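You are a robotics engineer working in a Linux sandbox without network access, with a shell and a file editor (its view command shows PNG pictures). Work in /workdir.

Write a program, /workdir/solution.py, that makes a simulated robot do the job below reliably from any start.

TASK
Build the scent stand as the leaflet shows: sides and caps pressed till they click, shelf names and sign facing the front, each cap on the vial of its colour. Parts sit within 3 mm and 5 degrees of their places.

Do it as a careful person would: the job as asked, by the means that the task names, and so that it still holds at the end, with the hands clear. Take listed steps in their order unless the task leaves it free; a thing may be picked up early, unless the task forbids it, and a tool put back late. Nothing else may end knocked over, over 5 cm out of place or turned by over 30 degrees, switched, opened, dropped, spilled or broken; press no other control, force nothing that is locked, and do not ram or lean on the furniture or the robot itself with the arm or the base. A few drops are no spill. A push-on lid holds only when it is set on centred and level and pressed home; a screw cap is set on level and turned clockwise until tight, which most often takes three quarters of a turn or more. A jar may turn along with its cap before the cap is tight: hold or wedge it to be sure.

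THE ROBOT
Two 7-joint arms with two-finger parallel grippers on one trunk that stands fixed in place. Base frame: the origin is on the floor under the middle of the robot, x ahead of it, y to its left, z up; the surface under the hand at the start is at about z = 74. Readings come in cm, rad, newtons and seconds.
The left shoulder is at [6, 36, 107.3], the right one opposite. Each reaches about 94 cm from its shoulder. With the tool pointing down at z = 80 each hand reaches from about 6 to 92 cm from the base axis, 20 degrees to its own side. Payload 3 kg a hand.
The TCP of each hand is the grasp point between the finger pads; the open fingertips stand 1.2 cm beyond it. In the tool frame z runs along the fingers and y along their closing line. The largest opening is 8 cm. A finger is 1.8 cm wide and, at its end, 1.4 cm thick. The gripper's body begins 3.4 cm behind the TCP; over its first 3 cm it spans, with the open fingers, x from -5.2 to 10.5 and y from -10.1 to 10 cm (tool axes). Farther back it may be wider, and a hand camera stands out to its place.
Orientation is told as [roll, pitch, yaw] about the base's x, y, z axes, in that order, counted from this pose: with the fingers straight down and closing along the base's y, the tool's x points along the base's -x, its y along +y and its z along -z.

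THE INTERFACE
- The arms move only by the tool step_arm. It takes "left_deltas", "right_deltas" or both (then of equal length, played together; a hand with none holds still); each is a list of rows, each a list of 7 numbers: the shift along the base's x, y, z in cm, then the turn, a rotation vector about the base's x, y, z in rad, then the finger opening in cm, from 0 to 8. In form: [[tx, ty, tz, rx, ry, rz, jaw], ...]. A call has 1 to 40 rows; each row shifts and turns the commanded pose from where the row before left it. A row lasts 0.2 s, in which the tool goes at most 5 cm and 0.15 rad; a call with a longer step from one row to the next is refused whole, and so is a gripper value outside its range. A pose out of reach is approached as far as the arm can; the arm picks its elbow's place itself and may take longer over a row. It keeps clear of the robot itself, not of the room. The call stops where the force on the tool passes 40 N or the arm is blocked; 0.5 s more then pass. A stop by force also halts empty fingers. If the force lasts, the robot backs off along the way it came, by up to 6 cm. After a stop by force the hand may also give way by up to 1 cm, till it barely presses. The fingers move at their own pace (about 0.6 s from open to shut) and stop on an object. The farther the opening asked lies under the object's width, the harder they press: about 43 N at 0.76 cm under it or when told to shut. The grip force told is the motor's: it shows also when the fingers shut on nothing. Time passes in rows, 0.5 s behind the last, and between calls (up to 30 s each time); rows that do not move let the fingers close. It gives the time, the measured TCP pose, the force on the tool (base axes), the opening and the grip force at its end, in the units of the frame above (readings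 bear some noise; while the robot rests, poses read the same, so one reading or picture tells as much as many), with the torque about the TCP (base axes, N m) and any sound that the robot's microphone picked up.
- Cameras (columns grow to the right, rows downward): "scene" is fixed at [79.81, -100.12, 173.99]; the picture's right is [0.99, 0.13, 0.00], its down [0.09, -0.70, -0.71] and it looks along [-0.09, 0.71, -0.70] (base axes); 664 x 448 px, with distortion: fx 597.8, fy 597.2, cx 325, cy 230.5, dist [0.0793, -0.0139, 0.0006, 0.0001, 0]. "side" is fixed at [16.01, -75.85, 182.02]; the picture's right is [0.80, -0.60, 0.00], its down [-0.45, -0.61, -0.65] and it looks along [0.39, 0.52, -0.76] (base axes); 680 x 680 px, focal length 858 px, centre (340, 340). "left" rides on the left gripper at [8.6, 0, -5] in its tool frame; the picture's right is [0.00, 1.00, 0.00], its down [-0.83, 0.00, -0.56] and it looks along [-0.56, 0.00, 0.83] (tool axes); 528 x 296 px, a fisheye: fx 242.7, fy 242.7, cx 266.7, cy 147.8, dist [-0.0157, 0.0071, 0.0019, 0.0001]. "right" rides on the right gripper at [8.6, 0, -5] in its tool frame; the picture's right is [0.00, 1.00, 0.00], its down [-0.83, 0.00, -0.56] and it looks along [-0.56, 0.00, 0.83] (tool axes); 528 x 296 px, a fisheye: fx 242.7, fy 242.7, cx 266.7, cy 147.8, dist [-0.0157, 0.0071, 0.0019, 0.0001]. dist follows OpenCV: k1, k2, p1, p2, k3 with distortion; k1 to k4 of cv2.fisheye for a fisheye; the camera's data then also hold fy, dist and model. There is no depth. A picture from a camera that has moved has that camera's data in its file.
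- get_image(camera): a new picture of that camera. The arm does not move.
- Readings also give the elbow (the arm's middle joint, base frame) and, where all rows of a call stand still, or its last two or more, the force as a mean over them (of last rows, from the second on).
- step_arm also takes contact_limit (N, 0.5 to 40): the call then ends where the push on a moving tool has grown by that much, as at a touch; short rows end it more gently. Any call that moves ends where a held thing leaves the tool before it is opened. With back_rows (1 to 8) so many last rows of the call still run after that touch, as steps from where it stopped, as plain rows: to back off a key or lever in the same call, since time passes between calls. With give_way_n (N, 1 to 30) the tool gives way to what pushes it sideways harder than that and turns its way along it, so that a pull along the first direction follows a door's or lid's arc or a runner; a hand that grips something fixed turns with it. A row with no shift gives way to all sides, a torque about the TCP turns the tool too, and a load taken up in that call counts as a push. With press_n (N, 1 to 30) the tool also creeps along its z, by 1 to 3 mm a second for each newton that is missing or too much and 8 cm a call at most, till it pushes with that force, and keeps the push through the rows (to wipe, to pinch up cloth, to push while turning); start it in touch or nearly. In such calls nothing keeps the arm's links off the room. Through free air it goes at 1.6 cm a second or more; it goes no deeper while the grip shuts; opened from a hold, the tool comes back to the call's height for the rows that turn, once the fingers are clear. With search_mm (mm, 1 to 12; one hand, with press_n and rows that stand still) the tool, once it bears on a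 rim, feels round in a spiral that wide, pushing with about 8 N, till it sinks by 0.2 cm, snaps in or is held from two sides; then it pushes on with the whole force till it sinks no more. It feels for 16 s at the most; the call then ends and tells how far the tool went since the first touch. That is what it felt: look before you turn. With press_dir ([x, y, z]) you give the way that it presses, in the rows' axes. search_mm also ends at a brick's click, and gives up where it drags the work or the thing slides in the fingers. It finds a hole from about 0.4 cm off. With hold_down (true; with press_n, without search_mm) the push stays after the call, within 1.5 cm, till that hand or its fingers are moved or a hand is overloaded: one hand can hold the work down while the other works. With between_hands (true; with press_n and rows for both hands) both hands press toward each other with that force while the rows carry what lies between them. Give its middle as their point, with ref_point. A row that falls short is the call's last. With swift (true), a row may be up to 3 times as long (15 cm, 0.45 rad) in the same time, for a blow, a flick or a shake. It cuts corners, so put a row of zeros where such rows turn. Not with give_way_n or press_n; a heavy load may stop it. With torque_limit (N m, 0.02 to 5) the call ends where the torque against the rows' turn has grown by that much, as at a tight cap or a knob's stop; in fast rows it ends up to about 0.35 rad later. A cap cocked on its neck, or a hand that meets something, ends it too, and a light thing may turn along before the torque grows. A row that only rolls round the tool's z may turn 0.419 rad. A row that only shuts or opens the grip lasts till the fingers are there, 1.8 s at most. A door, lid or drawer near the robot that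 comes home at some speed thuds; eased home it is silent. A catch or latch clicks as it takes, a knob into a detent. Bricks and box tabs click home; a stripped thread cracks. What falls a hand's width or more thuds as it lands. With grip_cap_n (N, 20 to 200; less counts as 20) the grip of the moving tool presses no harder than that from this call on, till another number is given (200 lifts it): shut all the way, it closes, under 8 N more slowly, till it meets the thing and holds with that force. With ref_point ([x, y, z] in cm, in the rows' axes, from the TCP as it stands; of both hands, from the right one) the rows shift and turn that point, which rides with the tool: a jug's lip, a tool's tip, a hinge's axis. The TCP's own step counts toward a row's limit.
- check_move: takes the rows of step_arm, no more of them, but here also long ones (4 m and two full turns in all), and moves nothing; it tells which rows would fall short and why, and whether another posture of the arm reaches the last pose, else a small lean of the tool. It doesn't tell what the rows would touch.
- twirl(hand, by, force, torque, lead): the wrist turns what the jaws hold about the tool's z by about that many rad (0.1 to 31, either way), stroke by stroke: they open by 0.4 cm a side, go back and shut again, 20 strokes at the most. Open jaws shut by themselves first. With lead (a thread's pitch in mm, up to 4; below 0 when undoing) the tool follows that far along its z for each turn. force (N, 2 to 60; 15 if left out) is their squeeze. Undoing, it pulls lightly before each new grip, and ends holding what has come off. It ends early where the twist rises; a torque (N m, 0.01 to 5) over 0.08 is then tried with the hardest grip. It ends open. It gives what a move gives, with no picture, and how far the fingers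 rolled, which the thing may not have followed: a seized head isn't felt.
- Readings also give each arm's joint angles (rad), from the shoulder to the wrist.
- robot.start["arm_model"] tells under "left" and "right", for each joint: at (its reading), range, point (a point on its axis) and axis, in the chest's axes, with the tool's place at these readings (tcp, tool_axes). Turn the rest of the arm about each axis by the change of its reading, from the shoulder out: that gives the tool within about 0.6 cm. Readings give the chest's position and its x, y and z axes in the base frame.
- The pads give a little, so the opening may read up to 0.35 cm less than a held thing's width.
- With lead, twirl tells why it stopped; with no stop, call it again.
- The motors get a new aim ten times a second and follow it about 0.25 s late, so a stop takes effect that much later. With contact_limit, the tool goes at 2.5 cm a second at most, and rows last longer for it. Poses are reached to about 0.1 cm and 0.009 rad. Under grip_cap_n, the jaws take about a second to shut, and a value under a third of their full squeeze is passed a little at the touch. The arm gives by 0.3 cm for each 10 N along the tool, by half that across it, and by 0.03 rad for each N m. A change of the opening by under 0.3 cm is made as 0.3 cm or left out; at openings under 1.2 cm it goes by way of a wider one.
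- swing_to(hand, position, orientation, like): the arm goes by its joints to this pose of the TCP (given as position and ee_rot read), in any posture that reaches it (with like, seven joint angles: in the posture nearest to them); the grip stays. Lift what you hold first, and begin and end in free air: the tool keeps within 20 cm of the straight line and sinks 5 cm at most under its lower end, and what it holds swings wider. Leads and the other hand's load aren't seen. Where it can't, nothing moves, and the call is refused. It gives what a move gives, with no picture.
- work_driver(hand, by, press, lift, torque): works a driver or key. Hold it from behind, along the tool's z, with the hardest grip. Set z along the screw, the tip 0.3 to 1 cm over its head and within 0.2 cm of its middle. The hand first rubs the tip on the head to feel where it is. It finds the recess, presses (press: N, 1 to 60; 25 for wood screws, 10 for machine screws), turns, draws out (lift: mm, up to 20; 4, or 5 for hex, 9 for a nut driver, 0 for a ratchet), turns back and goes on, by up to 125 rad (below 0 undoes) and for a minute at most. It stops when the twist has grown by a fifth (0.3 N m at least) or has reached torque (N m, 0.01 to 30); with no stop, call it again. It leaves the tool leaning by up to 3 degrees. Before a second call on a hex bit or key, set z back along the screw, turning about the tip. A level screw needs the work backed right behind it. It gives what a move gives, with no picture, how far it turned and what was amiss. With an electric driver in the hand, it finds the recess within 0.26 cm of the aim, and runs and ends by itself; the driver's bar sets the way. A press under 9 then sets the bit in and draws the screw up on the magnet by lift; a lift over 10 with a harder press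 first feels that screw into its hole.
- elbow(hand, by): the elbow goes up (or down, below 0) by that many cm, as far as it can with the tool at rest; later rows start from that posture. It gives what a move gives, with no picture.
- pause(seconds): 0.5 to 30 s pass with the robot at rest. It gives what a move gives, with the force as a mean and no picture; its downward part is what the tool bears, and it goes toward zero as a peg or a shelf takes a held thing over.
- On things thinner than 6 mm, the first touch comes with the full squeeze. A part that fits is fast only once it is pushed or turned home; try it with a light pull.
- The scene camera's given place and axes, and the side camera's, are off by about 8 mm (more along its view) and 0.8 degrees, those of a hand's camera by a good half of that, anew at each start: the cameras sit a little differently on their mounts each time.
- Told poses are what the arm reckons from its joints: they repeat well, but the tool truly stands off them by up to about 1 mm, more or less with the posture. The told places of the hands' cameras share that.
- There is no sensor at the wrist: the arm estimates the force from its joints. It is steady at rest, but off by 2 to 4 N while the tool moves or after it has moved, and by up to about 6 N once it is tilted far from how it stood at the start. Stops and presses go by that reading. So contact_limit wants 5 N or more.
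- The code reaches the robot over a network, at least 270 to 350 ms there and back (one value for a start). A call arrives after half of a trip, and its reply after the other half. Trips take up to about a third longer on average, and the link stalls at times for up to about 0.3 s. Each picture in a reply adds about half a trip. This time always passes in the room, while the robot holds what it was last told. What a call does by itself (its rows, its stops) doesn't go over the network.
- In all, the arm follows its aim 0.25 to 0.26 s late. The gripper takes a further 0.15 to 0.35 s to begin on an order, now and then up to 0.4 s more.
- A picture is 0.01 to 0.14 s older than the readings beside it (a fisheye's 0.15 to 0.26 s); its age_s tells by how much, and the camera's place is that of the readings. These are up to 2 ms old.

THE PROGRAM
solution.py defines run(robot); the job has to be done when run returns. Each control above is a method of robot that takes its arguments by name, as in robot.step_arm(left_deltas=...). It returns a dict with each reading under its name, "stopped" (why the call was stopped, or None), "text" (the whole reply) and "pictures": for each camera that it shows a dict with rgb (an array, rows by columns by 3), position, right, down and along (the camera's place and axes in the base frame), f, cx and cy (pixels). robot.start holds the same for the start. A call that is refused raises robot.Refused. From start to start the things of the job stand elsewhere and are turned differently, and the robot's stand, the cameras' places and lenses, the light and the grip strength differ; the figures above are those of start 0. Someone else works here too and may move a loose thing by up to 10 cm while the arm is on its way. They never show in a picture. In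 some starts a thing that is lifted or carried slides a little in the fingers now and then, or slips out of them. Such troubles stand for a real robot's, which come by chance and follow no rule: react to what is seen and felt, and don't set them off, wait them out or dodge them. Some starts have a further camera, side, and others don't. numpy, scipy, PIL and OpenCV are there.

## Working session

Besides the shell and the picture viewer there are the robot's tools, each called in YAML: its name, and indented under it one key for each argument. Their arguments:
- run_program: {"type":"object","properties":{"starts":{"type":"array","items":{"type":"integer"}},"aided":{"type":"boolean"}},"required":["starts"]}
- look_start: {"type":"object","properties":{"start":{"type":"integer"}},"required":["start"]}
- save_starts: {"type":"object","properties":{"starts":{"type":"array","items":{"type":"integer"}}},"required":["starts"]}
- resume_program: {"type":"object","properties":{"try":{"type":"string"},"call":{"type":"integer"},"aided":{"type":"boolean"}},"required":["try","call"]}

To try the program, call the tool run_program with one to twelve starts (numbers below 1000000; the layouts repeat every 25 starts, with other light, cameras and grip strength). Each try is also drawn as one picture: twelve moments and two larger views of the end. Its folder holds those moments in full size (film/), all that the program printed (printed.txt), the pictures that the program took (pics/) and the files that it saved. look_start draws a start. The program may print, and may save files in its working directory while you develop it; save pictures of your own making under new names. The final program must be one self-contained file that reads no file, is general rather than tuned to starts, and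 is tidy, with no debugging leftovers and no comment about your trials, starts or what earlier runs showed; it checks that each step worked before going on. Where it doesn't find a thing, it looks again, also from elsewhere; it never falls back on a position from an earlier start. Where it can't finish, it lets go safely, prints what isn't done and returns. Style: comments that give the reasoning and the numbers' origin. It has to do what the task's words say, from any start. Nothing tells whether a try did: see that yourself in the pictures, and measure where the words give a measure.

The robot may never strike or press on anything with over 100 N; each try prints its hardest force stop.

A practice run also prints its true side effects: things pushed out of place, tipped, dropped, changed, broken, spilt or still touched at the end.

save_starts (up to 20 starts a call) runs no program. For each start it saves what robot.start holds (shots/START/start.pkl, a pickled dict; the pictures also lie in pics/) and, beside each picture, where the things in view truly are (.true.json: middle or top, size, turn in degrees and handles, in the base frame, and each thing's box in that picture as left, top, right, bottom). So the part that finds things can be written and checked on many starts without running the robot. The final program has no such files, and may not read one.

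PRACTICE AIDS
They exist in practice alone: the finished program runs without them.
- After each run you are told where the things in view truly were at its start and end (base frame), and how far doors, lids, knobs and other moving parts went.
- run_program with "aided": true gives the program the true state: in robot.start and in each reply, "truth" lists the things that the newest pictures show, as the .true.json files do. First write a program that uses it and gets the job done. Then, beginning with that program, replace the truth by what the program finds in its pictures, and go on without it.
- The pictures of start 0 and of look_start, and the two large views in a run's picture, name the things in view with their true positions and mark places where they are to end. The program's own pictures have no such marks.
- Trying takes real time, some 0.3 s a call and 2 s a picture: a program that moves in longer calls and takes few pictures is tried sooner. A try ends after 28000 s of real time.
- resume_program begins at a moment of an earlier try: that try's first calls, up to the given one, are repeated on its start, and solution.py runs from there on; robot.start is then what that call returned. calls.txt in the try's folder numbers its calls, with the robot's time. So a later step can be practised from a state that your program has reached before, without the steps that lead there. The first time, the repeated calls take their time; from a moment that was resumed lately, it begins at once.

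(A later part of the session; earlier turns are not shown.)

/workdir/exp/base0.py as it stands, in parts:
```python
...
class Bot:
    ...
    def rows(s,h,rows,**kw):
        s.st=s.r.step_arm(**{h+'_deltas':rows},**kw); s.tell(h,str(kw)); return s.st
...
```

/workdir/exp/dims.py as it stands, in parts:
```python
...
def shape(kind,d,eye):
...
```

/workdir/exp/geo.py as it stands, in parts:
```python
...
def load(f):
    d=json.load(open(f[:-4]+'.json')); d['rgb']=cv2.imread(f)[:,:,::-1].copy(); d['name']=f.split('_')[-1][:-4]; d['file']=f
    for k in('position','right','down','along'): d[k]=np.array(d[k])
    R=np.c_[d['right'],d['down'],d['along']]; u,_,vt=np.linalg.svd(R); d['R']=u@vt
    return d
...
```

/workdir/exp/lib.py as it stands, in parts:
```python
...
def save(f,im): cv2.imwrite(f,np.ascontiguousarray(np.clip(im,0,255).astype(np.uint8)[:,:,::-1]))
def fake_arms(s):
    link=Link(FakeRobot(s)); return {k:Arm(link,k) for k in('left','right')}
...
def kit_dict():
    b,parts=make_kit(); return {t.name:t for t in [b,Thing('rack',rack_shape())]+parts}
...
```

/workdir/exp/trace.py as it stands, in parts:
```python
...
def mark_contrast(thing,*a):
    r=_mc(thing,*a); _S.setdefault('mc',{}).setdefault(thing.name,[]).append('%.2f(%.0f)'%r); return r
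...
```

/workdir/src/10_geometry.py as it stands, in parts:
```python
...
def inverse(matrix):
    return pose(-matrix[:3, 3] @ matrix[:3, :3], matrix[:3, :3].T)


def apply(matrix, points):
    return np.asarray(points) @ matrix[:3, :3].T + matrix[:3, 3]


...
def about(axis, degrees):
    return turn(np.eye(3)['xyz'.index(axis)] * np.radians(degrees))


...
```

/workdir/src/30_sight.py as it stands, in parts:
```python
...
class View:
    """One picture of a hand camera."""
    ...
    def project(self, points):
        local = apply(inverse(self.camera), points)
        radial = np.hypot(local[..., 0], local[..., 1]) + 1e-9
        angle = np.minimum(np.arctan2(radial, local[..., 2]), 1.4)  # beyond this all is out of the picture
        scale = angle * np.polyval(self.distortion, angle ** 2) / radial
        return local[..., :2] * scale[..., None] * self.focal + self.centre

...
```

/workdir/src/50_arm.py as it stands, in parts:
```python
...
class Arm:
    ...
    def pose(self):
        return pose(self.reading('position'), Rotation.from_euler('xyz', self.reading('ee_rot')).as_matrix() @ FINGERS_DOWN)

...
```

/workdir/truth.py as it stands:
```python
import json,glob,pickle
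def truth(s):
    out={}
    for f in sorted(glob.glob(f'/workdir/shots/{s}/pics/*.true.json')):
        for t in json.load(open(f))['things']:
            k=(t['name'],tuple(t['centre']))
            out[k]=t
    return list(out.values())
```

```bash
cd /workdir; cat src/70_scene.py src/80_job.py exp/trace.py exp/lib.py exp/t_plan.py
```

```text
# ---------------------------------------------------------------------------
# Keeping track of the scene
# ---------------------------------------------------------------------------

class Scene:
    """The things on the table, and the moves that the arms make to look at them."""

    PARK = (28, 58, 112)  # beside the trunk, high above the table, clear of the other arm
    # Camera place, heading and lean for the left hand; the right hand's are their mirror images.
    # Together they see all of AREA from above, and its middle from four sides.
    SURVEY = (((50, 22, 118), 0, -22), ((40, 2, 104), 10, 8), ((64, -6, 106), 75, -8),
              ((62, 42, 108), -70, -2), ((80, 12, 112), -165, -12))
    FOUND = 0.3  # least quality of a search that counts; wrong things reach about 0.25

    def __init__(self, robot):
        self.link = Link(robot)
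        self.arms = [Arm(self.link, side) for side in ('right', 'left')]
        self.board, self.parts = make_kit()
        self.rack = Thing('rack', rack_shape())
        self.room = self.planner = None

    def things(self, *without):
        return [thing for thing in [self.board, self.rack] + self.parts if thing.pose is not None and thing not in without]

    @property
    def stand(self):
        return [thing for thing in self.things() if thing.mounted]

    def parking(self, arm):
        return pose(np.multiply(self.PARK, (1, arm.sign, 1)), tool_axes(0))

    def move(self, arm, *waypoints, **options):
        """Move the tool and what it holds; any stop on the way is trouble."""
        stopped = arm.go(*waypoints, **options)
        arm.carry_along()
        if stopped:
            raise Trouble(f'the {arm.side} arm stopped ({stopped})')

    def travel(self, arm, goal):
        """Go over everything to `goal`, or to as near above it as is clear; the other arm makes way."""
        for other in self.arms:
            if other is not arm and other.load is None:
                self.park(other)
        self.fly(arm, goal)

    def fly(self, arm, goal):
        load = apply(arm.hold, arm.load.shape.skin) if arm.load else np.zeros((0, 3))
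        if self.planner:
            waypoints = self.planner.route(arm, goal, self.things(arm.load), load)
        else:  # nothing is known of the table yet: keep well above it
            waypoints = [shifted(arm.aim, max(0, 106 - arm.aim[2, 3]) * UP), goal]
        self.move(arm, *waypoints, pace=0.7 if arm.load else 1)

    def park(self, arm):
        if np.linalg.norm(arm.aim[:3, 3] - self.parking(arm)[:3, 3]) > 1:
            self.fly(arm, self.parking(arm))

    def look(self, arm):
        picture = self.link.robot.get_image(camera=arm.side)['pictures'][arm.side]
        return View(arm, picture, arm.pose, arm.reading('opening'))

    def look_at(self, points, distances, arms=None, **wishes):
        arm, tool = self.planner.viewpoint(points, self.things(), arms or self.arms, distances, **wishes)
        arm.jaw = 8.0
        self.travel(arm, tool)
        return self.look(arm)

    def survey(self):
        """Find the whole kit, and learn how the hand cameras sit on their mounts."""
        views = []
        for arm in self.arms:
            for eye, heading, lean in self.SURVEY:
                self.travel(arm, arm.looking(np.multiply(eye, (1, arm.sign, 1)), heading * arm.sign, lean))
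                views.append(self.look(arm))
        self.room = Room(views)
        # The large flat parts come first: the cameras' first correction rests on them.
        planks = [self.board] + [part for part in self.parts if part.kind == 'shelf']
        for thing in planks:
            self.find(thing, views)
        self.calibrate(views)
        self.find_sides(views)
        for thing in self.parts:
            if thing.pose is None:
                self.find(thing, views)
        self.calibrate(views)
        self.room.carve(views, self.things())
        self.planner = Planner(self.arms, self.room)
        if self.board.pose is None:
            self.seek(self.board, np.r_[AREA.mean(axis=0), TABLE])
        # Near views from all sides tell a camera's offset from that of the things it sees.
        near = []
        for arm in self.arms:
            for _ in range(3):
                near.append(self.look_at(self.board.middle[None] + UP, (20, 24), [arm],
                                         unlike=[view for view in near if view.arm is arm]))
        self.calibrate(views + near)
        for thing in self.things():
            if thing.shape.mark:
                self.turn_to_front(thing, near)
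        self.calibrate(views + near)
        self.room.carve(near, self.things())

    def calibrate(self, views):
        bodies = [Body([thing], ON_TABLE) for thing in self.things()]
        fit(views, bodies, self.things(), (8, 6, 4, 3, 2.5), calibrate=True)

    def find(self, thing, views, rests=(pose(TABLE * UP),), **options):
        if search(thing, views, self.room, self.things(thing), rests, **options) < self.FOUND:
            thing.pose = None
        return thing.pose is not None

    def find_sides(self, views):
        """The sides stand in a rack, and are found more surely together with it."""
        loaded = Thing('rack', rack_shape(loaded=True))
        if self.find(loaded, views):
            self.rack.pose = loaded.pose
            # The side next to the board is taken first, so that it is out of the way of the other.
            places = [loaded.pose @ pose((x, 0, RACK_HEIGHT)) for x in (-RACK_SLOT_X, RACK_SLOT_X)]
            for side, place in zip(self.parts, sorted(places, key=lambda place: place[1, 3])):
                side.pose = place

    def turn_to_front(self, thing, views):
        """The board, the shelves and the sign look alike from both ends: their marks tell the front."""
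        ways = [thing, thing.at(thing.pose @ pose(axes=about('z', 180)))]
        low, high, normal = thing.shape.mark
        for attempt in range(4):
            (front, front_seen), (back, back_seen) = (mark_contrast(way, views, self.things()) for way in ways)
            if min(front_seen, back_seen) > 5 and max(front, back) > 1.6 * min(front, back):
                break
            way = ways[int(back_seen < front_seen) if attempt < 2 else attempt % 2]
            points = apply(way.pose, np.linspace(low, high, 15))
            views.append(self.look_at(points, (20, 25, 31), normal=way.pose[:3, :3] @ normal))
        if back > front:
            thing.pose = ways[1].pose

    def is_there(self, thing, body, views):
        return body.support > 0.5 and colour_match(thing, views, self.things()) > 0.2

    def seek(self, thing, around):
        """Look for a thing that is not where it was thought to be."""
        raise Trouble(f'the {thing.name} is not to be found')


# ---------------------------------------------------------------------------
# The job
# ---------------------------------------------------------------------------

class Job(Scene):
    HOVER = 6.0       # a part is looked at from at least this far above its grip
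    TOUCH = 7.0       # N; the arm's force estimate is off by up to 4 N while it moves
    NEAR_SLACK = (0.4, 0.4, 0.08, 0.002, 0.002, 0.03)  # told tool heights are off by up to 0.1 cm
    HELD_SLACK = (0.25, 0.05, 0.15, 0.008, 0.03, 0.015)  # in tool axes: the pads leave x, z and a turn about y
    NEAR_REACHES = (12, 7, 4, 3)

    def make_room(self):
        """Set aside the parts that the growing stand would put out of the gripper's reach."""
        for index, part in enumerate(self.parts):
            then = self.things(*self.parts[:index + 1]) + [earlier.at(earlier.home) for earlier in self.parts[:index]]
            now, later = (self.planner.stances(part, others, grips_for(part), False)[1].max()
                          for others in (self.things(part), then))
            if later < min(0.5, now):
                plan = self.planner.staging(part, self.things(part), then, part.home)
                if plan:
                    self.take(part, plan)
                    self.set_down(part, plan)

    def mount(self, part):
        for _ in range(3):
            plan = self.planner.plan(part, part.home, self.things(part))
            detour = None if plan and plan.score > 0.35 else self.planner.staging(part, self.things(part), self.things(part), part.home)
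            if detour and (not plan or detour.score > plan.score + 0.15):
                self.take(part, detour)
                self.set_down(part, detour)
            elif plan:
                self.take(part, plan)
                self.insert(part, plan)
                return
            else:
                raise Trouble('no way')

    def take(self, thing, plan):
        arm, believed = plan.arm, thing.pose
        arm.jaw = 8.0
        self.travel(arm, shifted(plan.pick, self.HOVER * UP))
        view, body = self.look(arm), Body([thing], self.NEAR_SLACK)
        fit([view], [body], self.things(), self.NEAR_REACHES)
        if not self.is_there(thing, body, [view]):
            raise Trouble(f'the {thing.name} is not where it was')
        thing.pose[2, 3] = believed[2, 3] + (thing.pose[2, 3] - believed[2, 3]) / 2
        tool = thing.pose @ inverse(believed) @ plan.pick
        arm.set_jaw(plan.grip.opening)
        self.move(arm, shifted(tool, (arm.aim[2, 3] - tool[2, 3]) * UP), shifted(tool, self.HOVER * UP), pace=0.3)
        self.move(arm, tool, pace=0.3, contact_limit=self.TOUCH)
        opening = arm.set_jaw(0)
        if not -0.45 < opening - plan.grip.width < 0.2:
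            raise Trouble(f'the fingers missed the {thing.name}')
        arm.load, arm.hold = thing, inverse(arm.aim) @ thing.pose
        arm.hold[1, 3] -= apply(arm.hold, thing.shape.middle)[1]  # the fingers have centred it
        self.move(arm, shifted(arm.aim, 2.5 * UP), pace=0.25)

    def aimed(self, arm, goal):
        """The tool pose that brings what the arm holds to `goal`; a round thing keeps its spin."""
        if arm.load.round:
            goal = goal @ pose(axes=about('z', heading_of((inverse(goal) @ arm.aim @ arm.hold)[:3, 0])))
        return goal @ inverse(arm.hold)

    def see_load(self, arm, view, bodies):
        """Fit what the arm holds, together with other bodies, to a picture."""
        arm.load.pose = view.tool @ arm.hold
        held = Body([arm.load], self.HELD_SLACK, view.tool)
        fit([view], [held] + bodies, self.things(), self.NEAR_REACHES)
        arm.hold = inverse(view.tool) @ arm.load.pose
        return held

    def set_down(self, thing, plan):
        arm = plan.arm
        self.travel(arm, shifted(plan.place, 3 * UP))
        self.see_load(arm, self.look(arm), [])
        tool = self.aimed(arm, plan.goal)
        self.move(arm, shifted(tool, 3 * UP), pace=0.3)
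        arm.go(shifted(tool, -0.15 * UP), pace=0.3, contact_limit=self.TOUCH)
        arm.carry_along()
        self.let_go(arm, plan.grip)
        thing.pose = plan.goal
        fit([self.look(arm)], [Body([thing], ON_TABLE)], self.things(), self.NEAR_REACHES)

    def let_go(self, arm, grip):
        arm.set_jaw(grip.width + 1.2 if arm.load.kind != 'shelf' else grip.opening)
        arm.load = None
        self.move(arm, shifted(arm.aim, 3 * UP), pace=0.3)
        self.move(arm, shifted(arm.aim, (self.HOVER - 2) * UP), pace=0.5)
        arm.set_jaw(8.0)

    def insert(self, part, plan):
        arm = plan.arm
        self.travel(arm, shifted(plan.place, (part.depth + 2) * UP))
        for _ in range(3):
            view = self.look(arm)
            stand = Body(self.stand, self.NEAR_SLACK)
            self.see_load(arm, view, [stand])
            if part.round:  # a vial has play in its pocket, a shelf on its pegs
                fit([view], [Body(part.bearers, (0.08, 0.08, 0.03, 0.002, 0.002, 0.005))], self.things(), (4, 3))
            tool = self.aimed(arm, part.home)
            above = shifted(tool, (arm.aim[2, 3] - tool[2, 3]) * UP)
            error = np.linalg.norm(above[:3, 3] - arm.aim[:3, 3]) + 10 * np.linalg.norm(turn_between(arm.aim, above))
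            self.move(arm, above, pace=0.3)
            if error < 0.5:
                break
        self.move(arm, shifted(tool, (part.depth + 2) * UP), pace=0.3)
        arm.go(shifted(tool, -0.2 * UP), pace=0.3, contact_limit=self.TOUCH)
        heard = ''
        if arm.pose[2, 3] - tool[2, 3] > 0.55 * part.depth:
            heard = arm.press(10, search_mm=4)
        if part.clicks:
            for force in (15, 22, 30):
                if 'snap' not in heard:
                    heard = arm.press(force)
        self.let_go(arm, plan.grip)
        part.pose, part.mounted = part.home, True
        view = self.look(arm)
        fit([view], [Body(self.stand, self.NEAR_SLACK)], self.things(), self.NEAR_REACHES)
        fit([view], [Body([part.at(part.pose)], (0.2, 0.2, 0.2, 0.02, 0.02, 0.02))], self.things(part), ())

    def work(self):
        self.survey()
        self.make_room()
        for part in self.parts:
            self.mount(part)
        for arm in self.arms:
            self.park(arm)


def run(robot):
    Job(robot).work()


# ======================= development tracing (not part of the final program) =======================
import pickle, time, traceback, re, os
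_log=open('log.txt','w',buffering=1); _S={'job':None,'n':0,'calls':0}
def _say(*a):
    t=_S['job'].link.readings.get('t',0) if _S['job'] else 0
    print('%6.1f c%d'%(t,_S['calls']),*a,file=_log)
def _f(x,n=2): return '['+' '.join('%.*f'%(n,v) for v in np.ravel(x))+']'
def _hl(T): return 'h%.0f l%.0f'%(heading_of(np.cross(T[:3,1],UP)),np.degrees(np.arcsin(np.clip(-T[2,0],-1,1))))
_call=Link.call
def _tcall(self,control,**a):
    _S['calls']+=1; r=_call(self,control,**a); side='left' if 'left_deltas' in a or a.get('hand')=='left' else 'right'
    opts={k:v for k,v in a.items() if 'deltas' not in k and k!='press_dir'}; heard=re.findall(r'heard:[^\n]*',r['text']); rows=np.array(a.get(side+'_deltas',[[0]*7]))
    if opts or r['stopped'] or heard or not rows[:,:6].any():
        _say('    ',side[0],opts or '',_f(r[side+'_position']),'F',_f(r[side+'_contact_force'],1),'open',r[side+'_opening'],r['stopped'] or '',*heard,*re.findall(r'went since[^\n]*',r['text']))
    return r
Link.call=_tcall
def _overlay(v,things,scale=2):
    im=cv2.resize(v.rgb*(0.6+0.4*v.usable[...,None]).astype(np.float32),None,fx=scale,fy=scale,interpolation=cv2.INTER_CUBIC)
    P,N,I=v.edge_samples(things)
    if len(P):
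        off,w=v.edge_offsets(P,N,2.5)
        for u,o,ww in zip((v.project(P)+.5)*scale-.5,off,w): cv2.circle(im,(int(round(u[0])),int(round(u[1]))),1,(0,255,0) if abs(o)<1 and ww>.1 else (255,0,255),-1)
    return np.ascontiguousarray(np.clip(im,0,255).astype(np.uint8)[:,:,::-1])
_look=Scene.look
def _tlook(self,arm):
    _S['calls']+=1; v=_look(self,arm); v.number=_S['calls']
    _S.setdefault('looks',{})[v.number]=dict(side=arm.side,tool=v.tool,aim=arm.aim,opening=arm.reading('opening'),mount=arm.told_mount@arm.mount,poses={t.name:t.pose.copy() for t in self.things()},mounted=[t.name for t in self.stand],load=arm.load and arm.load.name,hold=arm.hold)
    return v
Scene.look=_tlook
_fit=fit
def fit(views,bodies,things,reaches,calibrate=False):
    _fit(views,bodies,things,reaches,calibrate)
    if len(views)==1 and reaches and not _S.get('quiet'):
        v=views[0]; _say('   fit',v.number,*['%s%s %s %s s%.2f n%d'%(b.things[0].name,'+'*(len(b.things)>1),_f(b.moved[:3]),_f(np.degrees(b.moved[3:]),1),b.support,b.samples) for b in bodies])
        cv2.imwrite('fit%03d.jpg'%v.number,_overlay(v,things),[1,88])
_search=search
def search(thing,*a,**k):
    _S['quiet']=True; q=_search(thing,*a,**k); _S['quiet']=False
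    if q<.55 or _S['job'].planner: _say('  search',thing.name,'%.2f'%q,thing.pose is not None and _f(thing.middle,1)+' up'+_f(thing.pose[2,:3],1))
    return q
_mc=mark_contrast
def mark_contrast(thing,*a):
    r=_mc(thing,*a); _S.setdefault('mc',{}).setdefault(thing.name,[]).append('%.2f(%.0f)'%r); return r
def _wrap(cls,name):
    f=getattr(cls,name,None)
    if f is None: return
    def g(self,*a,**k):
        d=[x.name if isinstance(x,Thing) else '%s %.2f %s > %s grip%s'%(x.arm.side,x.score,_hl(x.pick),_hl(x.place),_f(x.grip.tool[:3,3],1)) if isinstance(x,Plan) else '' for x in a]
        _say(name,*d)
        try: return f(self,*a,**k)
        except Trouble as e: _say('!!',name,type(e).__name__,e); raise
        finally:
            if name=='survey':
                _say(_S.get('mc'),[_f(as_values(a.mount),3) for a in self.arms]); _say({t.name:_f(t.middle[:2],1)+'%.0f'%heading_of(t.pose[:3,0]) for t in self.things()})
    setattr(cls,name,g)
for _n in 'survey take set_down insert seek push_home hand_over inspect'.split(): _wrap(Job,_n)
_init=Job.__init__
def _tinit(self,robot): _init(self,robot); _S['job']=self
Job.__init__=_tinit
_run=run
def run(robot):
    t0=time.time()
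    try: _run(robot)
    except Exception: _say(traceback.format_exc()); print(traceback.format_exc()[-300:])
    finally:
        j=_S['job']; pickle.dump(dict(looks=_S.get('looks'),clutter=j.room and j.room.clutter,inland=j.room and j.room.inland),open('looks.pkl','wb'))
        _say('real %.0f s'%(time.time()-t0))
"""scratch: loads the src files as one namespace"""
import glob, pickle, sys, time
sys.path.insert(0,'/workdir')
for _f in sorted(glob.glob('/workdir/src/*.py')): exec(compile(open(_f).read(),_f,'exec'))
from truth import truth
class FakeRobot:
    class Refused(Exception): pass
    def __init__(s,n): s.start=pickle.load(open(f'/workdir/shots/{n%25}/start.pkl','rb'))
def save(f,im): cv2.imwrite(f,np.ascontiguousarray(np.clip(im,0,255).astype(np.uint8)[:,:,::-1]))
def fake_arms(s):
    link=Link(FakeRobot(s)); return {k:Arm(link,k) for k in('left','right')}
def load_survey(s,run='005'):
    arms=fake_arms(s); raw=pickle.load(open(glob.glob(f'/workdir/runs/{run}_start{s}/views.pkl')[0],'rb'))
    return arms,[View(arms[side],p,T,o) for side,p,T,o in raw]
def kit_dict():
    b,parts=make_kit(); return {t.name:t for t in [b,Thing('rack',rack_shape())]+parts}
def true_kit(s):
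    kit=kit_dict(); n=0; sides=[]
    for t in truth(s):
        name={'stand board':'board','name board':'sign'}.get(t['name'],t['name']); z=74
        if name=='stepped side': name=('left side','right side')[n]; n+=1; z=75.6; sides.append(t)
        if name in kit: kit[name].pose=pose((*t['centre'][:2],z),about('z',t['yaw']))
    if len(sides)==2: kit['rack'].pose=pose((*np.mean([t['centre'][:2] for t in sides],0),74),about('z',sides[0]['yaw']))
    return kit
def overlay(v,things,scale=2):
    im=cv2.resize(v.rgb*(0.6+0.4*v.usable[...,None]).astype(np.float32),None,fx=scale,fy=scale,interpolation=cv2.INTER_CUBIC)
    P,N,I=v.edge_samples(things)
    if len(P):
        off,w=v.edge_offsets(P,N,2.5)
        for u,o,ww in zip((v.project(P)+.5)*scale-.5,off,w): cv2.circle(im,(int(round(u[0])),int(round(u[1]))),int(scale>1.7),(0,255,0) if abs(o)<1 and ww>.1 else (255,0,255),-1)
    return im
from exp.lib import *
class R:
    clutter=np.full((87,133),74.)
    def over_table(p,m): return p[...,0]>R.edge+m
for s in map(int,sys.argv[1:]):
    arms=fake_arms(s); kit=true_kit(s); P=Planner(list(arms.values()),R); T=[t for t in kit.values() if t.pose is not None]; out=[]; t0=time.time()
    R.edge=kit['pink shelf'].pose[0,3]+7-61; parts=T[2:]
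    def n(t): return t.name[:2]+t.kind[:3]
    for i,t in enumerate(parts):
        O=[o for o in T if o is not t]; then=[o for o in T if o not in parts[:i+1]]+[e.at(e.home) for e in parts[:i]]
        now,later=(P.stances(t,o,grips_for(t),False)[1].max() for o in(O,then))
        if later<min(.5,now):
            p=P.staging(t,O,then,t.home); out.append('early %s %.2f>%.2f %s'%(n(t),later,now,p and '%.2f(%.0f,%.0f)'%(p.score,*p.goal[:2,3])))
            if p: t.pose=p.goal
    for t in parts:
        O=[o for o in T if o is not t]; p=P.plan(t,t.home,O)
        if p is None or p.score<=.35:
            d=P.staging(t,O,O,t.home); out.append('%s:%s via %s'%(n(t),p and '%.2f'%p.score,d and '%.2f'%d.score))
        elif p.score<.55 or p.grip.flaw>.2 and t.kind=='side': out.append('%s:%s%.2f%s'%(n(t),p.arm.side[0],p.score,'f%.2f'%p.grip.flaw if t.kind=='side' else ''))
        t.pose=t.home; t.mounted=True
    b=kit['board'].pose; print(s,round(heading_of(b[:3,0])),*out,'%.0fs'%(time.time()-t0),sep=' | ')
```

View /workdir/start0/pics/000_side.png

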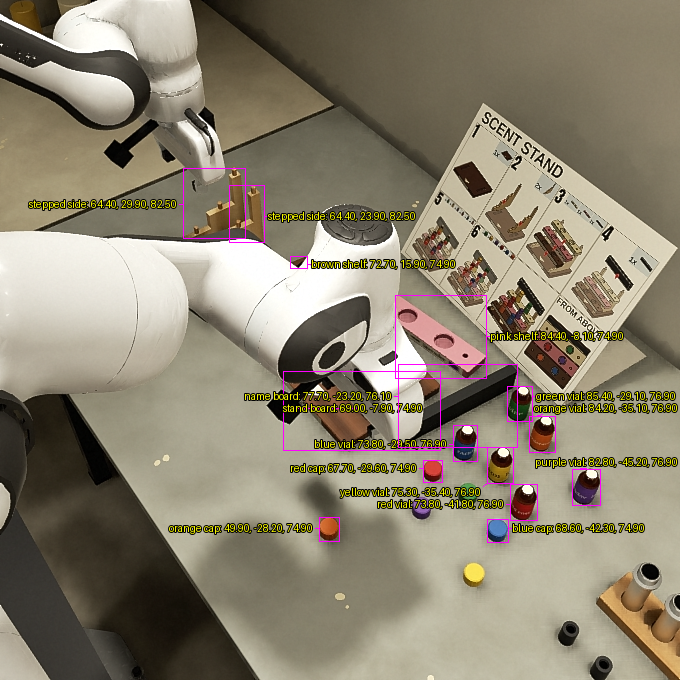

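```bash
cd /workdir; cat runs/007_start0/log.txt | cut -c1-260; cat solution.py; ls runs/007_start0 runs/009_start0; cat runs/009_start0/printed.txt | cut -c1-300 | head -40
```

```text
   0.0 c0 survey
 153.1 c56 {'board': ['0.08(11)', '0.43(13)'], 'brown shelf': ['0.00(0)', '0.22(6)', '0.09(3)', '0.22(6)', '0.09(3)', '0.22(6)', '0.09(3)', '0.22(6)'], 'pink shelf': ['0.00(0)', '0.24(7)', '0.00(0)', '0.24(7)', '0.00(0)', '0.24(7)', '0.00(0)', '0.24(7)'], 'cre
 153.1 c56 {'board': '[69.0 -7.9]-90', 'rack': '[64.4 26.8]-90', 'left side': '[64.4 23.9]-90', 'right side': '[64.4 29.9]-90', 'brown shelf': '[72.7 15.9]-6', 'pink shelf': '[84.5 -8.1]-81', 'cream shelf': '[72.7 7.6]-2', 'sign': '[77.7 -23.3]-5', 'orange via
 153.1 c56 take pink shelf right 0.69 h9 l20 > h180 l20 grip[-0.0 -0.3 2.4]
 162.2 c58    fit 58 pink shelf [-0.01 -0.07 0.03] [0.0 -0.1 -0.3] s0.70 n280
 164.1 c59      r  [83.96 -7.95 82.94] F [0.4 -1.4 -2.6] open 6.49 
 168.6 c61      r {'contact_limit': 7.0} [83.99 -8.01 76.50] F [-0.1 -0.8 -2.0] open 6.49 
 170.1 c62      r  [84.10 -8.09 76.86] F [-0.4 -0.5 0.3] open 4.75 stopped in row 1 (right hand): the force on the tool passed its limit at 40 N (the readings are from after the stop); the commanded pose is now the measured one
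 171.8 c63 set_down pink shelf right 0.69 h9 l20 > h180 l20 grip[-0.0 -0.3 2.4]
 177.9 c65    fit 65 pink shelf [0.10 -0.00 -0.17] [0.0 0.3 -0.2] s0.40 n213
 182.0 c67      r {'contact_limit': 7.0} [45.04 -4.78 76.85] F [-0.7 -0.8 1.4] open 4.73 stopped in row 4 (right hand): the force on the tool changed by as much as was asked; the commanded pose now lies on the row's line, as far along as the tool got
 183.5 c68      r  [45.03 -4.78 76.85] F [-1.2 -0.9 1.3] open 6.53 
 188.0 c71      r  [45.02 -4.74 83.87] F [1.3 -1.0 0.5] open 8.01 
 188.0 c72    fit 72 pink shelf [-0.01 0.19 -0.00] [0.0 -0.0 0.2] s0.80 n285
 188.0 c72 take left side right 1.00 h-180 l-40 > h-180 l-40 grip[0.0 -2.4 3.8]
 198.0 c74    fit 74 left side [-0.07 -0.02 -0.04] [-0.0 -0.0 -0.0] s0.88 n128
 200.8 c75      r  [61.97 23.86 85.62] F [1.2 -0.7 -3.3] open 3.19 
 205.3 c77      r {'contact_limit': 7.0} [61.96 23.84 79.32] F [-0.9 -0.5 -1.4] open 3.19 
 206.9 c78      r  [61.93 23.85 79.34] F [-0.9 -0.5 -1.2] open 1.21 
 208.5 c79 insert left side right 1.00 h-180 l-40 > h-180 l-40 grip[0.0 -2.4 3.8]
 211.4 c81    fit 81 left side [-0.02 0.01 -0.00] [-0.0 -0.4 0.1] s0.84 n69 board [-0.14 0.05 0.03] [0.1 -0.0 0.2] s1.00 n204
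 216.4 c84      r {'contact_limit': 7.0} [66.48 0.57 80.28] F [0.2 -0.7 -3.9] open 1.21 stopped in row 4 (right hand): the force on the tool changed by as much as was asked; the commanded pose now lies on the row's line, as far along as the tool got
 234.1 c85      r {'press_n': 10, 'search_mm': 4} [66.52 0.63 79.54] F [-2.3 -3.3 5.4] open 1.21  went since the first touch: [0.05, 0.01, -0.09]
 236.2 c86      r {'press_n': 15} [66.51 0.63 79.52] F [-3.3 -4.0 13.8] open 1.21 
 238.2 c87      r {'press_n': 22} [66.54 0.61 79.45] F [-4.7 -7.0 21.1] open 1.21  heard: snap
 240.6 c88      r  [66.53 0.61 79.46] F [-0.3 -0.7 -2.3] open 2.4 
 245.2 c91      r  [66.53 0.59 85.29] F [-2.0 -0.9 -2.4] open 7.96 
 245.2 c92    fit 92 board+ [0.11 0.05 0.07] [0.1 0.0 -0.0] s0.94 n340
 245.2 c92 take right side left 0.59 h-180 l-30 > h-180 l-30 grip[0.0 2.7 6.8]
 257.5 c95    fit 95 right side [-0.04 0.03 -0.00] [0.0 -0.0 0.0] s0.85 n92
 260.1 c96      l  [66.85 29.79 88.54] F [-1.6 -0.1 0.4] open 3.19 
 264.4 c98      l {'contact_limit': 7.0} [66.82 29.83 82.68] F [-0.8 0.6 0.7] open 3.19 
 266.6 c99      l  [66.79 29.81 82.71] F [0.6 0.8 3.0] open 1.21 
 268.3 c100 insert right side left 0.59 h-180 l-30 > h-180 l-30 grip[0.0 2.7 6.8]
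 273.5 c102    fit 102 right side [0.01 0.03 0.26] [-0.1 0.7 0.2] s0.57 n40 board+ [0.21 -0.01 -0.13] [0.0 -0.0 0.4] s0.86 n229
 278.7 c105      l {'contact_limit': 7.0} [71.67 -16.36 83.01] F [-1.3 -0.6 1.6] open 1.21 stopped in row 4 (left hand): the force on the tool changed by as much as was asked; the commanded pose now lies on the row's line, as far along as the tool got
 280.8 c106      l {'press_n': 15} [71.69 -16.41 82.99] F [-4.5 2.3 13.4] open 1.21 
 282.9 c107      l {'press_n': 22} [71.68 -16.48 82.99] F [-6.5 4.6 20.4] open 1.21 
 285.0 c108      l {'press_n': 30} [71.68 -16.50 82.98] F [-8.5 5.8 29.3] open 1.21 
 287.4 c109      l  [71.71 -16.50 82.99] F [-2.4 -0.2 0.7] open 2.4 
 292.5 c112      l  [71.64 -16.39 88.05] F [-1.1 0.4 -1.2] open 8.01 
 292.5 c113    fit 113 board+ [-0.04 -0.09 0.06] [-0.2 0.1 -0.1] s0.82 n367
 292.5 c113 take brown shelf left 1.00 h-96 l0 > h-179 l0 grip[0.0 0.0 2.1]
 296.7 c114      l  [73.21 9.75 89.95] F [-4.1 -0.9 3.2] open 7.99 stopped in row 14 (left hand): the force on the tool passed its limit at 56 N (the readings are from after the stop); the commanded pose is now the measured one
 296.7 c114 !! take Trouble the left arm stopped (stopped in row 14 (left hand): the force on the tool passed its limit at 56 N (the readings are from after the stop); the commanded pose is now the measured one)
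 296.7 c114 Traceback (most recent call last):
  File "solution.py", line 1488, in run
    try: _run(robot)
         ~~~~^^^^^^^
  File "solution.py", line 1423, in run
    Job(robot).work()
    ~~~~~~~~~~~~~~~^^
  File "solution.py", line 1417, in work
    self.mount(part)
    ~~~~~~~~~~^^^^^^
  File "solution.py", line 1324, in mount
    self.take(part, plan)
    ~~~~~~~~~^^^^^^^^^^^^
  File "solution.py", line 1475, in g
    try: return f(self,*a,**k)
                ~^^^^^^^^^^^^^
  File "solution.py", line 1333, in take
    self.travel(arm, shifted(plan.pick, self.HOVER * UP))
    ~~~~~~~~~~~^^^^^^^^^^^^^^^^^^^^^^^^^^^^^^^^^^^^^^^^^^
  File "solution.py", line 1193, in travel
    self.fly(arm, goal)
    ~~~~~~~~^^^^^^^^^^^
  File "solution.py", line 1201, in fly
    self.move(arm, *waypoints, pace=0.7 if arm.load else 1)
    ~~~~~~~~~^^^^^^^^^^^^^^^^^^^^^^^^^^^^^^^^^^^^^^^^^^^^^^
  File "solution.py", line 1186, in move
    raise Trouble(f'the {arm.side} arm stopped ({stopped})')
<run_path>.Trouble: the left arm stopped (stopped in row 14 (left hand): the force on the tool passed its limit at 56 N (the readings are from after the stop); the commanded pose is now the measured one)

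 296.7 c114 real 228 s
import numpy as np,re
def run(robot):
    def st(rows,**k):
        r=robot.step_arm(left_deltas=rows,**k); t=r['text']
        print(r['left_position'],r['left_ee_rot'],r['left_contact_force'],r['left_wrist_torque'],r['stopped'],re.findall('heard.*',t)); return 'snap' in t
    Z=[[0]*7]
    st(Z*6,press_n=20,press_dir=[0,0,-1])
    for i in range(8):
        if st([[-.1,.04,0,0,0,0,0]]+Z*3,press_n=20,press_dir=[0,0,-1]): break
    st([[0,0,1,0,0,0,0]]); st([[0]*6+[2.4]])
runs/007_start0:
calls.txt
film
film.png
fit058.jpg
fit065.jpg
fit072.jpg
fit074.jpg
fit081.jpg
fit092.jpg
fit095.jpg
fit102.jpg
fit113.jpg
log.txt
looks.pkl
pics
printed.txt
solution.py

runs/009_start0:
calls.txt
film
film.png
printed.txt
solution.py
[71.69, -16.46, 83.0] [-0.009, 0.511, -3.135] [-6.3, 4.2, 19.3] [0.9, 0.12, 0.24] None []
[71.69, -16.43, 82.99] [-0.004, 0.513, -3.133] [-3.2, 1.6, 18.8] [0.83, 0.04, 0.35] None []
[71.71, -16.39, 82.99] [-0.002, 0.515, -3.129] [-0.6, 0.8, 18.0] [0.77, 0.06, 0.3] None []
[71.66, -16.37, 82.99] [0.0, 0.517, -3.128] [1.6, -0.2, 17.9] [0.71, 0.1, 0.27] None []
[71.6, -16.33, 82.99] [0.005, 0.522, -3.122] [4.1, -1.4, 18.1] [0.64, -0.06, 0.38] None []
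[71.58, -16.3, 83.0] [0.008, 0.523, -3.121] [4.4, -1.9, 19.4] [0.47, -0.07, 0.33] None []
[71.55, -16.28, 83.01] [0.011, 0.525, -3.121] [5.9, -2.7, 19.4] [0.5, -0.2, 0.34] None []
[71.56, -16.27, 83.02] [0.012, 0.529, -3.119] [8.0, -3.0, 18.9] [0.46, -0.24, 0.36] None []
[71.48, -16.24, 83.02] [0.014, 0.531, -3.117] [8.6, -2.1, 18.8] [0.32, -0.34, 0.31] None []
[71.06, -16.18, 83.04] [0.004, 0.522, -3.127] [4.1, -2.1, 6.9] [0.41, -0.13, 0.2] None []
[71.06, -16.18, 83.03] [0.004, 0.522, -3.127] [-1.5, -0.5, 0.3] [0.53, 0.02, 0.37] None []
```

```bash
cd /workdir; cat > solution.py <<'EOF'
import numpy as np,re
def run(robot):
    def st(rows,**k):
        r=robot.step_arm(left_deltas=rows,**k); t=r['text']
        print(r['left_position'],r['left_ee_rot'],r['left_contact_force'],r['left_wrist_torque'],r['stopped'] and r['stopped'][:90],re.findall('heard.*',t)); return 'snap' in t
    Z=[[0]*7]
    done=st(Z*10,press_n=30,press_dir=[0,0,-1],give_way_n=2)
    if not done: done=st(Z*20,press_n=30,press_dir=[0,0,-1],give_way_n=2)
    for i in range(4):
        if not done: done=st([[0,0,-.1,0,0,0,0]]+Z*2)
    st([[0,0,.9,0,0,0,0]]); st([[0]*6+[2.4]])
EOF
```

```text
(no output)
```

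resume_program:
  try: "007_start0"
  call: 105

```text
start 0: the program ran to its end; ended at 285 s after 3 calls; force stops 0; side effects: none; picture: runs/010_start0/film.png
truly, at the start (base frame, cm): stand board middle [69.0, -7.9, 74.9], turned -90.0 degrees; brown shelf middle [72.7, 15.9, 74.9], turned -6.0 degrees; orange vial middle [84.2, -35.1, 76.9], turned 39.0 degrees; blue vial middle [73.8, -29.5, 76.9], turned -98.0 degrees; pink shelf middle [84.4, -8.1, 74.9], turned -81.0 degrees; red vial middle [73.8, -41.8, 76.9], turned 14.0 degrees; purple vial middle [82.8, -45.2, 76.9], turned -31.0 degrees; cream shelf middle [72.7, 7.6, 74.9], turned -1.0 degrees; yellow vial middle [75.3, -35.4, 76.9], turned -23.0 degrees; green vial middle [85.4, -29.1, 76.9], turned 17.0 degrees; name board middle [77.7, -23.2, 76.1], turned 175.0 degrees; stepped side middle [64.4, 29.9, 82.5], turned -90.0 degrees; stepped side middle [64.4, 23.9, 82.5], turned -90.0 degrees; orange cap middle [49.9, -28.2, 74.9], turned -100.0 degrees; blue cap middle [68.6, -42.3, 74.9], turned -96.0 degrees; red cap middle [67.7, -29.6, 74.9], turned 60.0 degrees
truly, at the end (base frame, cm): stand board middle [69.0, -7.9, 74.9], turned -90.0 degrees; brown shelf middle [72.7, 15.9, 74.9], turned -6.0 degrees; orange vial middle [84.2, -35.1, 76.9], turned 39.0 degrees; blue vial middle [73.8, -29.5, 76.9], turned -98.0 degrees; pink shelf middle [45.0, -4.8, 74.9], turned 90.0 degrees; red vial middle [73.8, -41.8, 76.9], turned 14.0 degrees; purple vial middle [82.8, -45.2, 76.9], turned -31.0 degrees; cream shelf middle [72.7, 7.6, 74.9], turned -1.0 degrees; yellow vial middle [75.3, -35.4, 76.9], turned -23.0 degrees; green vial middle [85.4, -29.1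, 76.9], turned 17.0 degrees; name board middle [77.7, -23.2, 76.1], turned 175.0 degrees; stepped side middle [69.1, -16.4, 82.7], turned -89.0 degrees; stepped side middle [69.0, 0.6, 82.7], turned -90.0 degrees; orange cap middle [49.9, -28.2, 74.9], turned -100.0 degrees; blue cap middle [68.6, -42.3, 74.9], turned -96.0 degrees; red cap middle [67.7, -29.6, 74.9], turned 60.0 degrees
[71.58, -16.35, 82.92] [0.003, 0.518, -3.126] [-0.1, 0.0, 28.9] [0.58, -0.03, 0.29] None ['heard: snap']
[71.58, -16.35, 82.92] [0.005, 0.518, -3.126] [5.5, -5.5, 16.0] [0.48, -0.22, 0.39] None []
[71.57, -16.35, 82.9] [0.003, 0.518, -3.126] [-0.1, -0.1, 0.6] [0.42, -0.01, 0.25] None []
```

```bash
cd /workdir; tail -5 runs/010_start0/calls.txt | cut -c1-250; head -3 runs/010_start0/calls.txt | cut -c1-200; cat > solution.py <<'EOF'
import numpy as np,re
def run(robot):
    def sh(r): print(r['t'],r['left_position'],r['left_ee_rot'],r['left_contact_force'],r['left_opening'],r['stopped'] and r['stopped'][:90],re.findall('heard.*',r['text'])); return r
    def st(rows,**k): return sh(robot.step_arm(left_deltas=rows,**k))
    Z=[[0]*7]
    r=st(Z*10,press_n=30,press_dir=[0,0,-1],give_way_n=2)
    open('text.txt','w').write(r['text']+'\n'+str([k for k in r]))
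    r=sh(robot.pause(seconds=0.5))
    r=st([[0]*6+[2.4]])
    try:
        r=sh(robot.swing_to(hand='left',position=r['left_position'],orientation=r['left_ee_rot'],like=r['left_joint angles']))
        open('text.txt','a').write(r['text'])
    except robot.Refused as e: print('refused',e)
    st([[0,0,.5,0,0,0,2.4]]); st([[0,0,2.5,0,0,0,2.4]])
EOF
```

```text
104 276.4 s step_arm
105 278.7 s step_arm
106 281.6 s step_arm
107 282.7 s step_arm
108 285.1 s step_arm
1 4.1 s step_arm
2 6.2 s step_arm
3 6.5 s get_image
```

resume_program:
  try: "007_start0"
  call: 105

```text
start 0: the program ran to its end; ended at 289 s after 6 calls; force stops 0; side effects: none; picture: runs/011_start0/film.png
truly, at the start (base frame, cm): stand board middle [69.0, -7.9, 74.9], turned -90.0 degrees; brown shelf middle [72.7, 15.9, 74.9], turned -6.0 degrees; orange vial middle [84.2, -35.1, 76.9], turned 39.0 degrees; blue vial middle [73.8, -29.5, 76.9], turned -98.0 degrees; pink shelf middle [84.4, -8.1, 74.9], turned -81.0 degrees; red vial middle [73.8, -41.8, 76.9], turned 14.0 degrees; purple vial middle [82.8, -45.2, 76.9], turned -31.0 degrees; cream shelf middle [72.7, 7.6, 74.9], turned -1.0 degrees; yellow vial middle [75.3, -35.4, 76.9], turned -23.0 degrees; green vial middle [85.4, -29.1, 76.9], turned 17.0 degrees; name board middle [77.7, -23.2, 76.1], turned 175.0 degrees; stepped side middle [64.4, 29.9, 82.5], turned -90.0 degrees; stepped side middle [64.4, 23.9, 82.5], turned -90.0 degrees; orange cap middle [49.9, -28.2, 74.9], turned -100.0 degrees; blue cap middle [68.6, -42.3, 74.9], turned -96.0 degrees; red cap middle [67.7, -29.6, 74.9], turned 60.0 degrees
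truly, at the end (base frame, cm): stand board middle [69.0, -7.9, 74.9], turned -90.0 degrees; brown shelf middle [72.7, 15.9, 74.9], turned -6.0 degrees; orange vial middle [84.2, -35.1, 76.9], turned 39.0 degrees; blue vial middle [73.8, -29.5, 76.9], turned -98.0 degrees; pink shelf middle [45.0, -4.8, 74.9], turned 90.0 degrees; red vial middle [73.8, -41.8, 76.9], turned 14.0 degrees; purple vial middle [82.8, -45.2, 76.9], turned -31.0 degrees; cream shelf middle [72.7, 7.6, 74.9], turned -1.0 degrees; yellow vial middle [75.3, -35.4, 76.9], turned -23.0 degrees; green vial middle [85.4, -29.1, 76.9], turned 17.0 degrees; name board middle [77.7, -23.2, 76.1], turned 175.0 degrees; stepped side middle [69.1, -16.4, 82.7], turned -89.0 degrees; stepped side middle [69.0, 0.6, 82.7], turned -90.0 degrees; orange cap middle [49.9, -28.2, 74.9], turned -100.0 degrees; blue cap middle [68.6, -42.3, 74.9], turned -96.0 degrees; red cap middle [67.7, -29.6, 74.9], turned 60.0 degrees
281.6 [71.58, -16.35, 82.92] [0.003, 0.518, -3.126] [-0.1, 0.0, 28.9] 1.21 None ['heard: snap']
283.0 [71.58, -16.35, 82.92] [0.005, 0.518, -3.126] [-0.1, 0.0, 28.8] 1.21 None []
285.3 [71.57, -16.35, 82.9] [0.005, 0.518, -3.126] [-0.1, 0.1, 1.0] 2.4 None []
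286.4 [71.58, -16.34, 82.78] [0.005, 0.518, -3.126] [0.8, -0.3, 1.5] 2.4 None []
287.5 [71.58, -16.37, 83.32] [0.005, 0.518, -3.126] [0.2, -1.0, 1.2] 2.4 None []
288.7 [71.57, -16.34, 85.81] [0.005, 0.518, -3.126] [-1.6, 0.4, 1.7] 2.4 None []
```

```bash
cd /workdir; cat runs/011_start0/text.txt | cut -c1-400
```

```text
t: 281.6
left_position: [71.58, -16.35, 82.92]
left_ee_rot: [0.003, 0.518, -3.126]
left_contact_force: [-0.1, 0.0, 28.9]
left_mean force: [-2.84, 2.19, 23.63]
left_wrist_torque: [0.58, -0.03, 0.29]
left_opening: 1.21
left_grasp_force: 43.0
left_joint angles: [0.572, 1.141, 0.239, 1.021, -0.84, 0.723, -1.925]
left_elbow: [31.89, 17.0, 113.2]
right_position: [27.87, -57.96, 110.8]
right_ee_rot: [0.002, 0.0, 0.004]
right_contact_force: [0.2, -0.6, 0.2]
right_mean force: [0.31, -0.42, 0.07]
right_wrist_torque: [0.08, 0.16, -0.15]
right_opening: 7.96
right_grasp_force: 0.1
right_joint angles: [-2.676, 1.37, 2.314, 2.588, -0.82, 1.751, 0.059]
right_elbow: [-17.91, -54.79, 119.11]
left joints allow a turn about the tool's z of: [1.745, -4.538]
chest position: [-0.05, 0.0, 107.3]
chest axes: [[1.0, 0.0, 0.0007], [0.0, 1.0, -0.0001], [-0.0007, 0.0001, 1.0]]
heard: snap
stops so far: 1, the hardest at 40 N
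['stopped', 'text', 't', 'left_position', 'left_ee_rot', 'left_contact_force', 'left_mean force', 'left_wrist_torque', 'left_opening', 'left_grasp_force', 'left_joint angles', 'left_elbow', 'right_position', 'right_ee_rot', 'right_contact_force', 'right_mean force', 'right_wrist_torque', 'right_opening', 'right_grasp_force', 'right_joint angles', 'right_elbow', "left joints allow a turn about the 
left_position: [71.58, -16.34, 82.78]
left_ee_rot: [0.005, 0.518, -3.126]
left_contact_force: [0.8, -0.3, 1.5]
left_wrist_torque: [0.43, 0.16, 0.25]
left_opening: 2.4
left_grasp_force: 0.0
left_joint angles: [0.572, 1.14, 0.237, 1.026, -0.841, 0.717, -1.923]
left_elbow: [31.91, 16.99, 113.18]
right_position: [27.91, -57.99, 110.75]
right_ee_rot: [0.002, 0.0, 0.004]
right_contact_force: [-0.2, -0.4, 0.0]
right_wrist_torque: [0.13, 0.1, -0.22]
right_opening: 7.96
right_grasp_force: 0.0
right_joint angles: [-2.676, 1.37, 2.314, 2.588, -0.82, 1.751, 0.059]
right_elbow: [-17.91, -54.79, 119.11]
chest position: [-0.0, 0.01, 107.3]
chest axes: [[1.0, 0.0, 0.0], [0.0, 1.0, 0.0], [0.0, 0.0, 1.0]]
stops so far: 1, the hardest at 40 N
```

```bash
cd /workdir; sed -n 2,3p runs/007_start0/log.txt; ls runs/007_start0/pics | tr '\n' ' '; cat > exp/t_face.py <<'EOF'
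from exp.lib import *
import json,os
from PIL import Image
def load_run(run):
    s=int(run.split('start')[1]); arms=fake_arms(s); D=pickle.load(open(f'/workdir/runs/{run}/looks.pkl','rb')); views={}
    files=sorted(f for f in glob.glob(f'/workdir/runs/{run}/pics/*.png') if not os.path.basename(f).startswith('000'))
    for (n,L),f in zip(D['looks'].items(),files):
        j=json.load(open(f[:-4]+'.json')); j['rgb']=np.array(Image.open(f).convert('RGB')); a=arms[L['side']]
        a.mount=inverse(a.told_mount)@L['mount']; v=View(a,j,L['tool'],L['opening']); v.L=L; views[n]=v
    return arms,views,D
if __name__=='__main__':
    arms,views,D=load_run(sys.argv[1]); kit=kit_dict(); L=views[int(sys.argv[2])].L
    for k,p in L['poses'].items(): kit[k].pose=p
    T=[t for t in kit.values() if t.pose is not None]; rows=[]
    for name in ('sign','cream shelf','pink shelf','brown shelf'):
        t=kit[name]
        for way in (t,t.at(t.pose@pose(axes=about('z',180)))):
            c=[]
            for n,v in views.items():
                if n>int(sys.argv[2]): continue
                k,sh=mark_contrast(way,[v],T)
                if sh>1: c.append((sh,k,n))
            c.sort(reverse=True); print(name,[(n,round(a,1),round(b,2)) for a,b,n in c[:6]]); ims=[]
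            for sh,k,n in c[:2]:
                v=views[n]; x,z=np.meshgrid(np.arange(-11,11,.05),np.arange(t.shape.high[2],0,-.05)); P=apply(way.pose,np.stack([x,t.shape.low[1]+0*x,z],-1)); u=v.project(P).astype(np.float32)
                ims.append(cv2.remap(v.rgb,u[...,0],u[...,1],cv2.INTER_CUBIC))
            while len(ims)<2: ims.append(np.zeros((len(np.arange(t.shape.high[2],0,-.05)),440,3)))
            rows.append(np.pad(np.hstack(ims),((2,2),(0,0),(0,0)),constant_values=255))
    save('v/a.png',np.vstack(rows))
EOF
python -m exp.t_face 007_start0 58
```

```text
 153.1 c56 {'board': ['0.08(11)', '0.43(13)'], 'brown shelf': ['0.00(0)', '0.22(6)', '0.09(3)', '0.22(6)', '0.09(3)', '0.22(6)', '0.09(3)', '0.22(6)'], 'pink shelf': ['0.00(0)', '0.24(7)', '0.00(0)', '0.24(7)', '0.00(0)', '0.24(7)', '0.00(0)', '0.24(7)'], 'cream shelf': ['0.28(7)', '0.06(6)'], 'sign': ['0.16(7)', '0.00(0)', '0.16(7)', '0.16(9)', '0.15(7)', '0.16(9)', '0.14(7)', '0.16(9)']} ['[-0.121 0.223 0.101 -0.003 -0.005 0.001]', '[-0.233 0.534 0.718 -0.004 0.002 0.008]']
 153.1 c56 {'board': '[69.0 -7.9]-90', 'rack': '[64.4 26.8]-90', 'left side': '[64.4 23.9]-90', 'right side': '[64.4 29.9]-90', 'brown shelf': '[72.7 15.9]-6', 'pink shelf': '[84.5 -8.1]-81', 'cream shelf': '[72.7 7.6]-2', 'sign': '[77.7 -23.3]-5', 'orange vial': '[84.2 -35.1]-0', 'blue vial': '[73.8 -29.5]0', 'red vial': '[73.8 -41.9]0', 'purple vial': '[82.8 -45.4]-0', 'yellow vial': '[75.3 -35.4]-0', 'green vial': '[85.4 -29.1]0', 'orange cap': '[49.9 -28.2]0', 'blue cap': '[68.6 -42.3]0', 'red cap': '[67.7 -29.6]0', 'purple cap': '[62.4 -33.4]0', 'yellow cap': '[61.5 -45.3]0', 'green cap': '[69.2 -35.6]0'}
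000_left.json 000_left.png 000_right.json 000_right.png 000_scene.json 000_scene.png 000_side.json 000_side.png 004_right.json 004_right.png 006_right.json 006_right.png 009_right.json 009_right.png 012_right.json 012_right.png 014_right.json 014_right.png 018_left.json 018_left.png 021_left.json 021_left.png 023_left.json 023_left.png 027_left.json 027_left.png 029_left.json 029_left.png 033_right.json 033_right.png 036_right.json 036_right.png 038_right.json 038_right.png 043_left.json 043_left.png 046_left.json 046_left.png 048_left.json 048_left.png 051_left.json 051_left.png 052_left.json 052_left.png 053_left.json 053_left.png 057_right.json 057_right.png 060_right.json 060_right.png 061_right.json 061_right.png 062_right.json 062_right.png 065_right.json 065_right.png 067_right.json 067_right.png 070_right.json 070_right.png 071_right.json 071_right.png 073_right.json 073_right.png 076_right.json 076_right.png 084_right.json 084_right.png 092_right.json 092_right.png 095_right.json 095_right.png 103_right.json 103_right.png 115_right.json 115_right.png 119_left.json 119_left.png 127_left.json 127_left.png 139_left.json 139_left.png sign [(51, np.float64(9.0), np.float64(0.09)), (56, np.float64(9.0), np.float64(0.08)), (9, np.float64(2.9), np.float64(0.05))]
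sign [(54, np.float64(7.3), np.float64(0.14)), (53, np.float64(7.3), np.float64(0.13)), (49, np.float64(6.8), np.float64(0.17)), (7, np.float64(3.5), np.float64(0.09)), (22, np.float64(3.4), np.float64(0.1)), (27, np.float64(2.9), np.float64(0.09))]
cream shelf [(29, np.float64(6.6), np.float64(0.3)), (43, np.float64(6.6), np.float64(0.29)), (32, np.float64(5.9), np.float64(0.28)), (34, np.float64(5.3), np.float64(0.29)), (27, np.float64(5.2), np.float64(0.26)), (45, np.float64(3.8), np.float64(0.31))]
cream shelf [(39, np.float64(6.1), np.float64(0.06)), (40, np.float64(6.1), np.float64(0.06)), (38, np.float64(6.1), np.float64(0.05)), (20, np.float64(3.5), np.float64(0.16))]
pink shelf [(58, np.float64(11.7), np.float64(0.29)), (49, np.float64(8.8), np.float64(0.25)), (32, np.float64(6.7), np.float64(0.24)), (27, np.float64(6.5), np.float64(0.25)), (25, np.float64(5.0), np.float64(0.24)), (36, np.float64(4.3), np.float64(0.18))]
pink shelf []
brown shelf [(43, np.float64(9.0), np.float64(0.27)), (34, np.float64(5.9), np.float64(0.21)), (47, np.float64(4.3), np.float64(0.22)), (46, np.float64(4.3), np.float64(0.22)), (45, np.float64(4.3), np.float64(0.21)), (18, np.float64(3.5), np.float64(0.21))]
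brown shelf [(38, np.float64(3.3), np.float64(0.09)), (39, np.float64(3.3), np.float64(0.09)), (40, np.float64(3.3), np.float64(0.08))]
```

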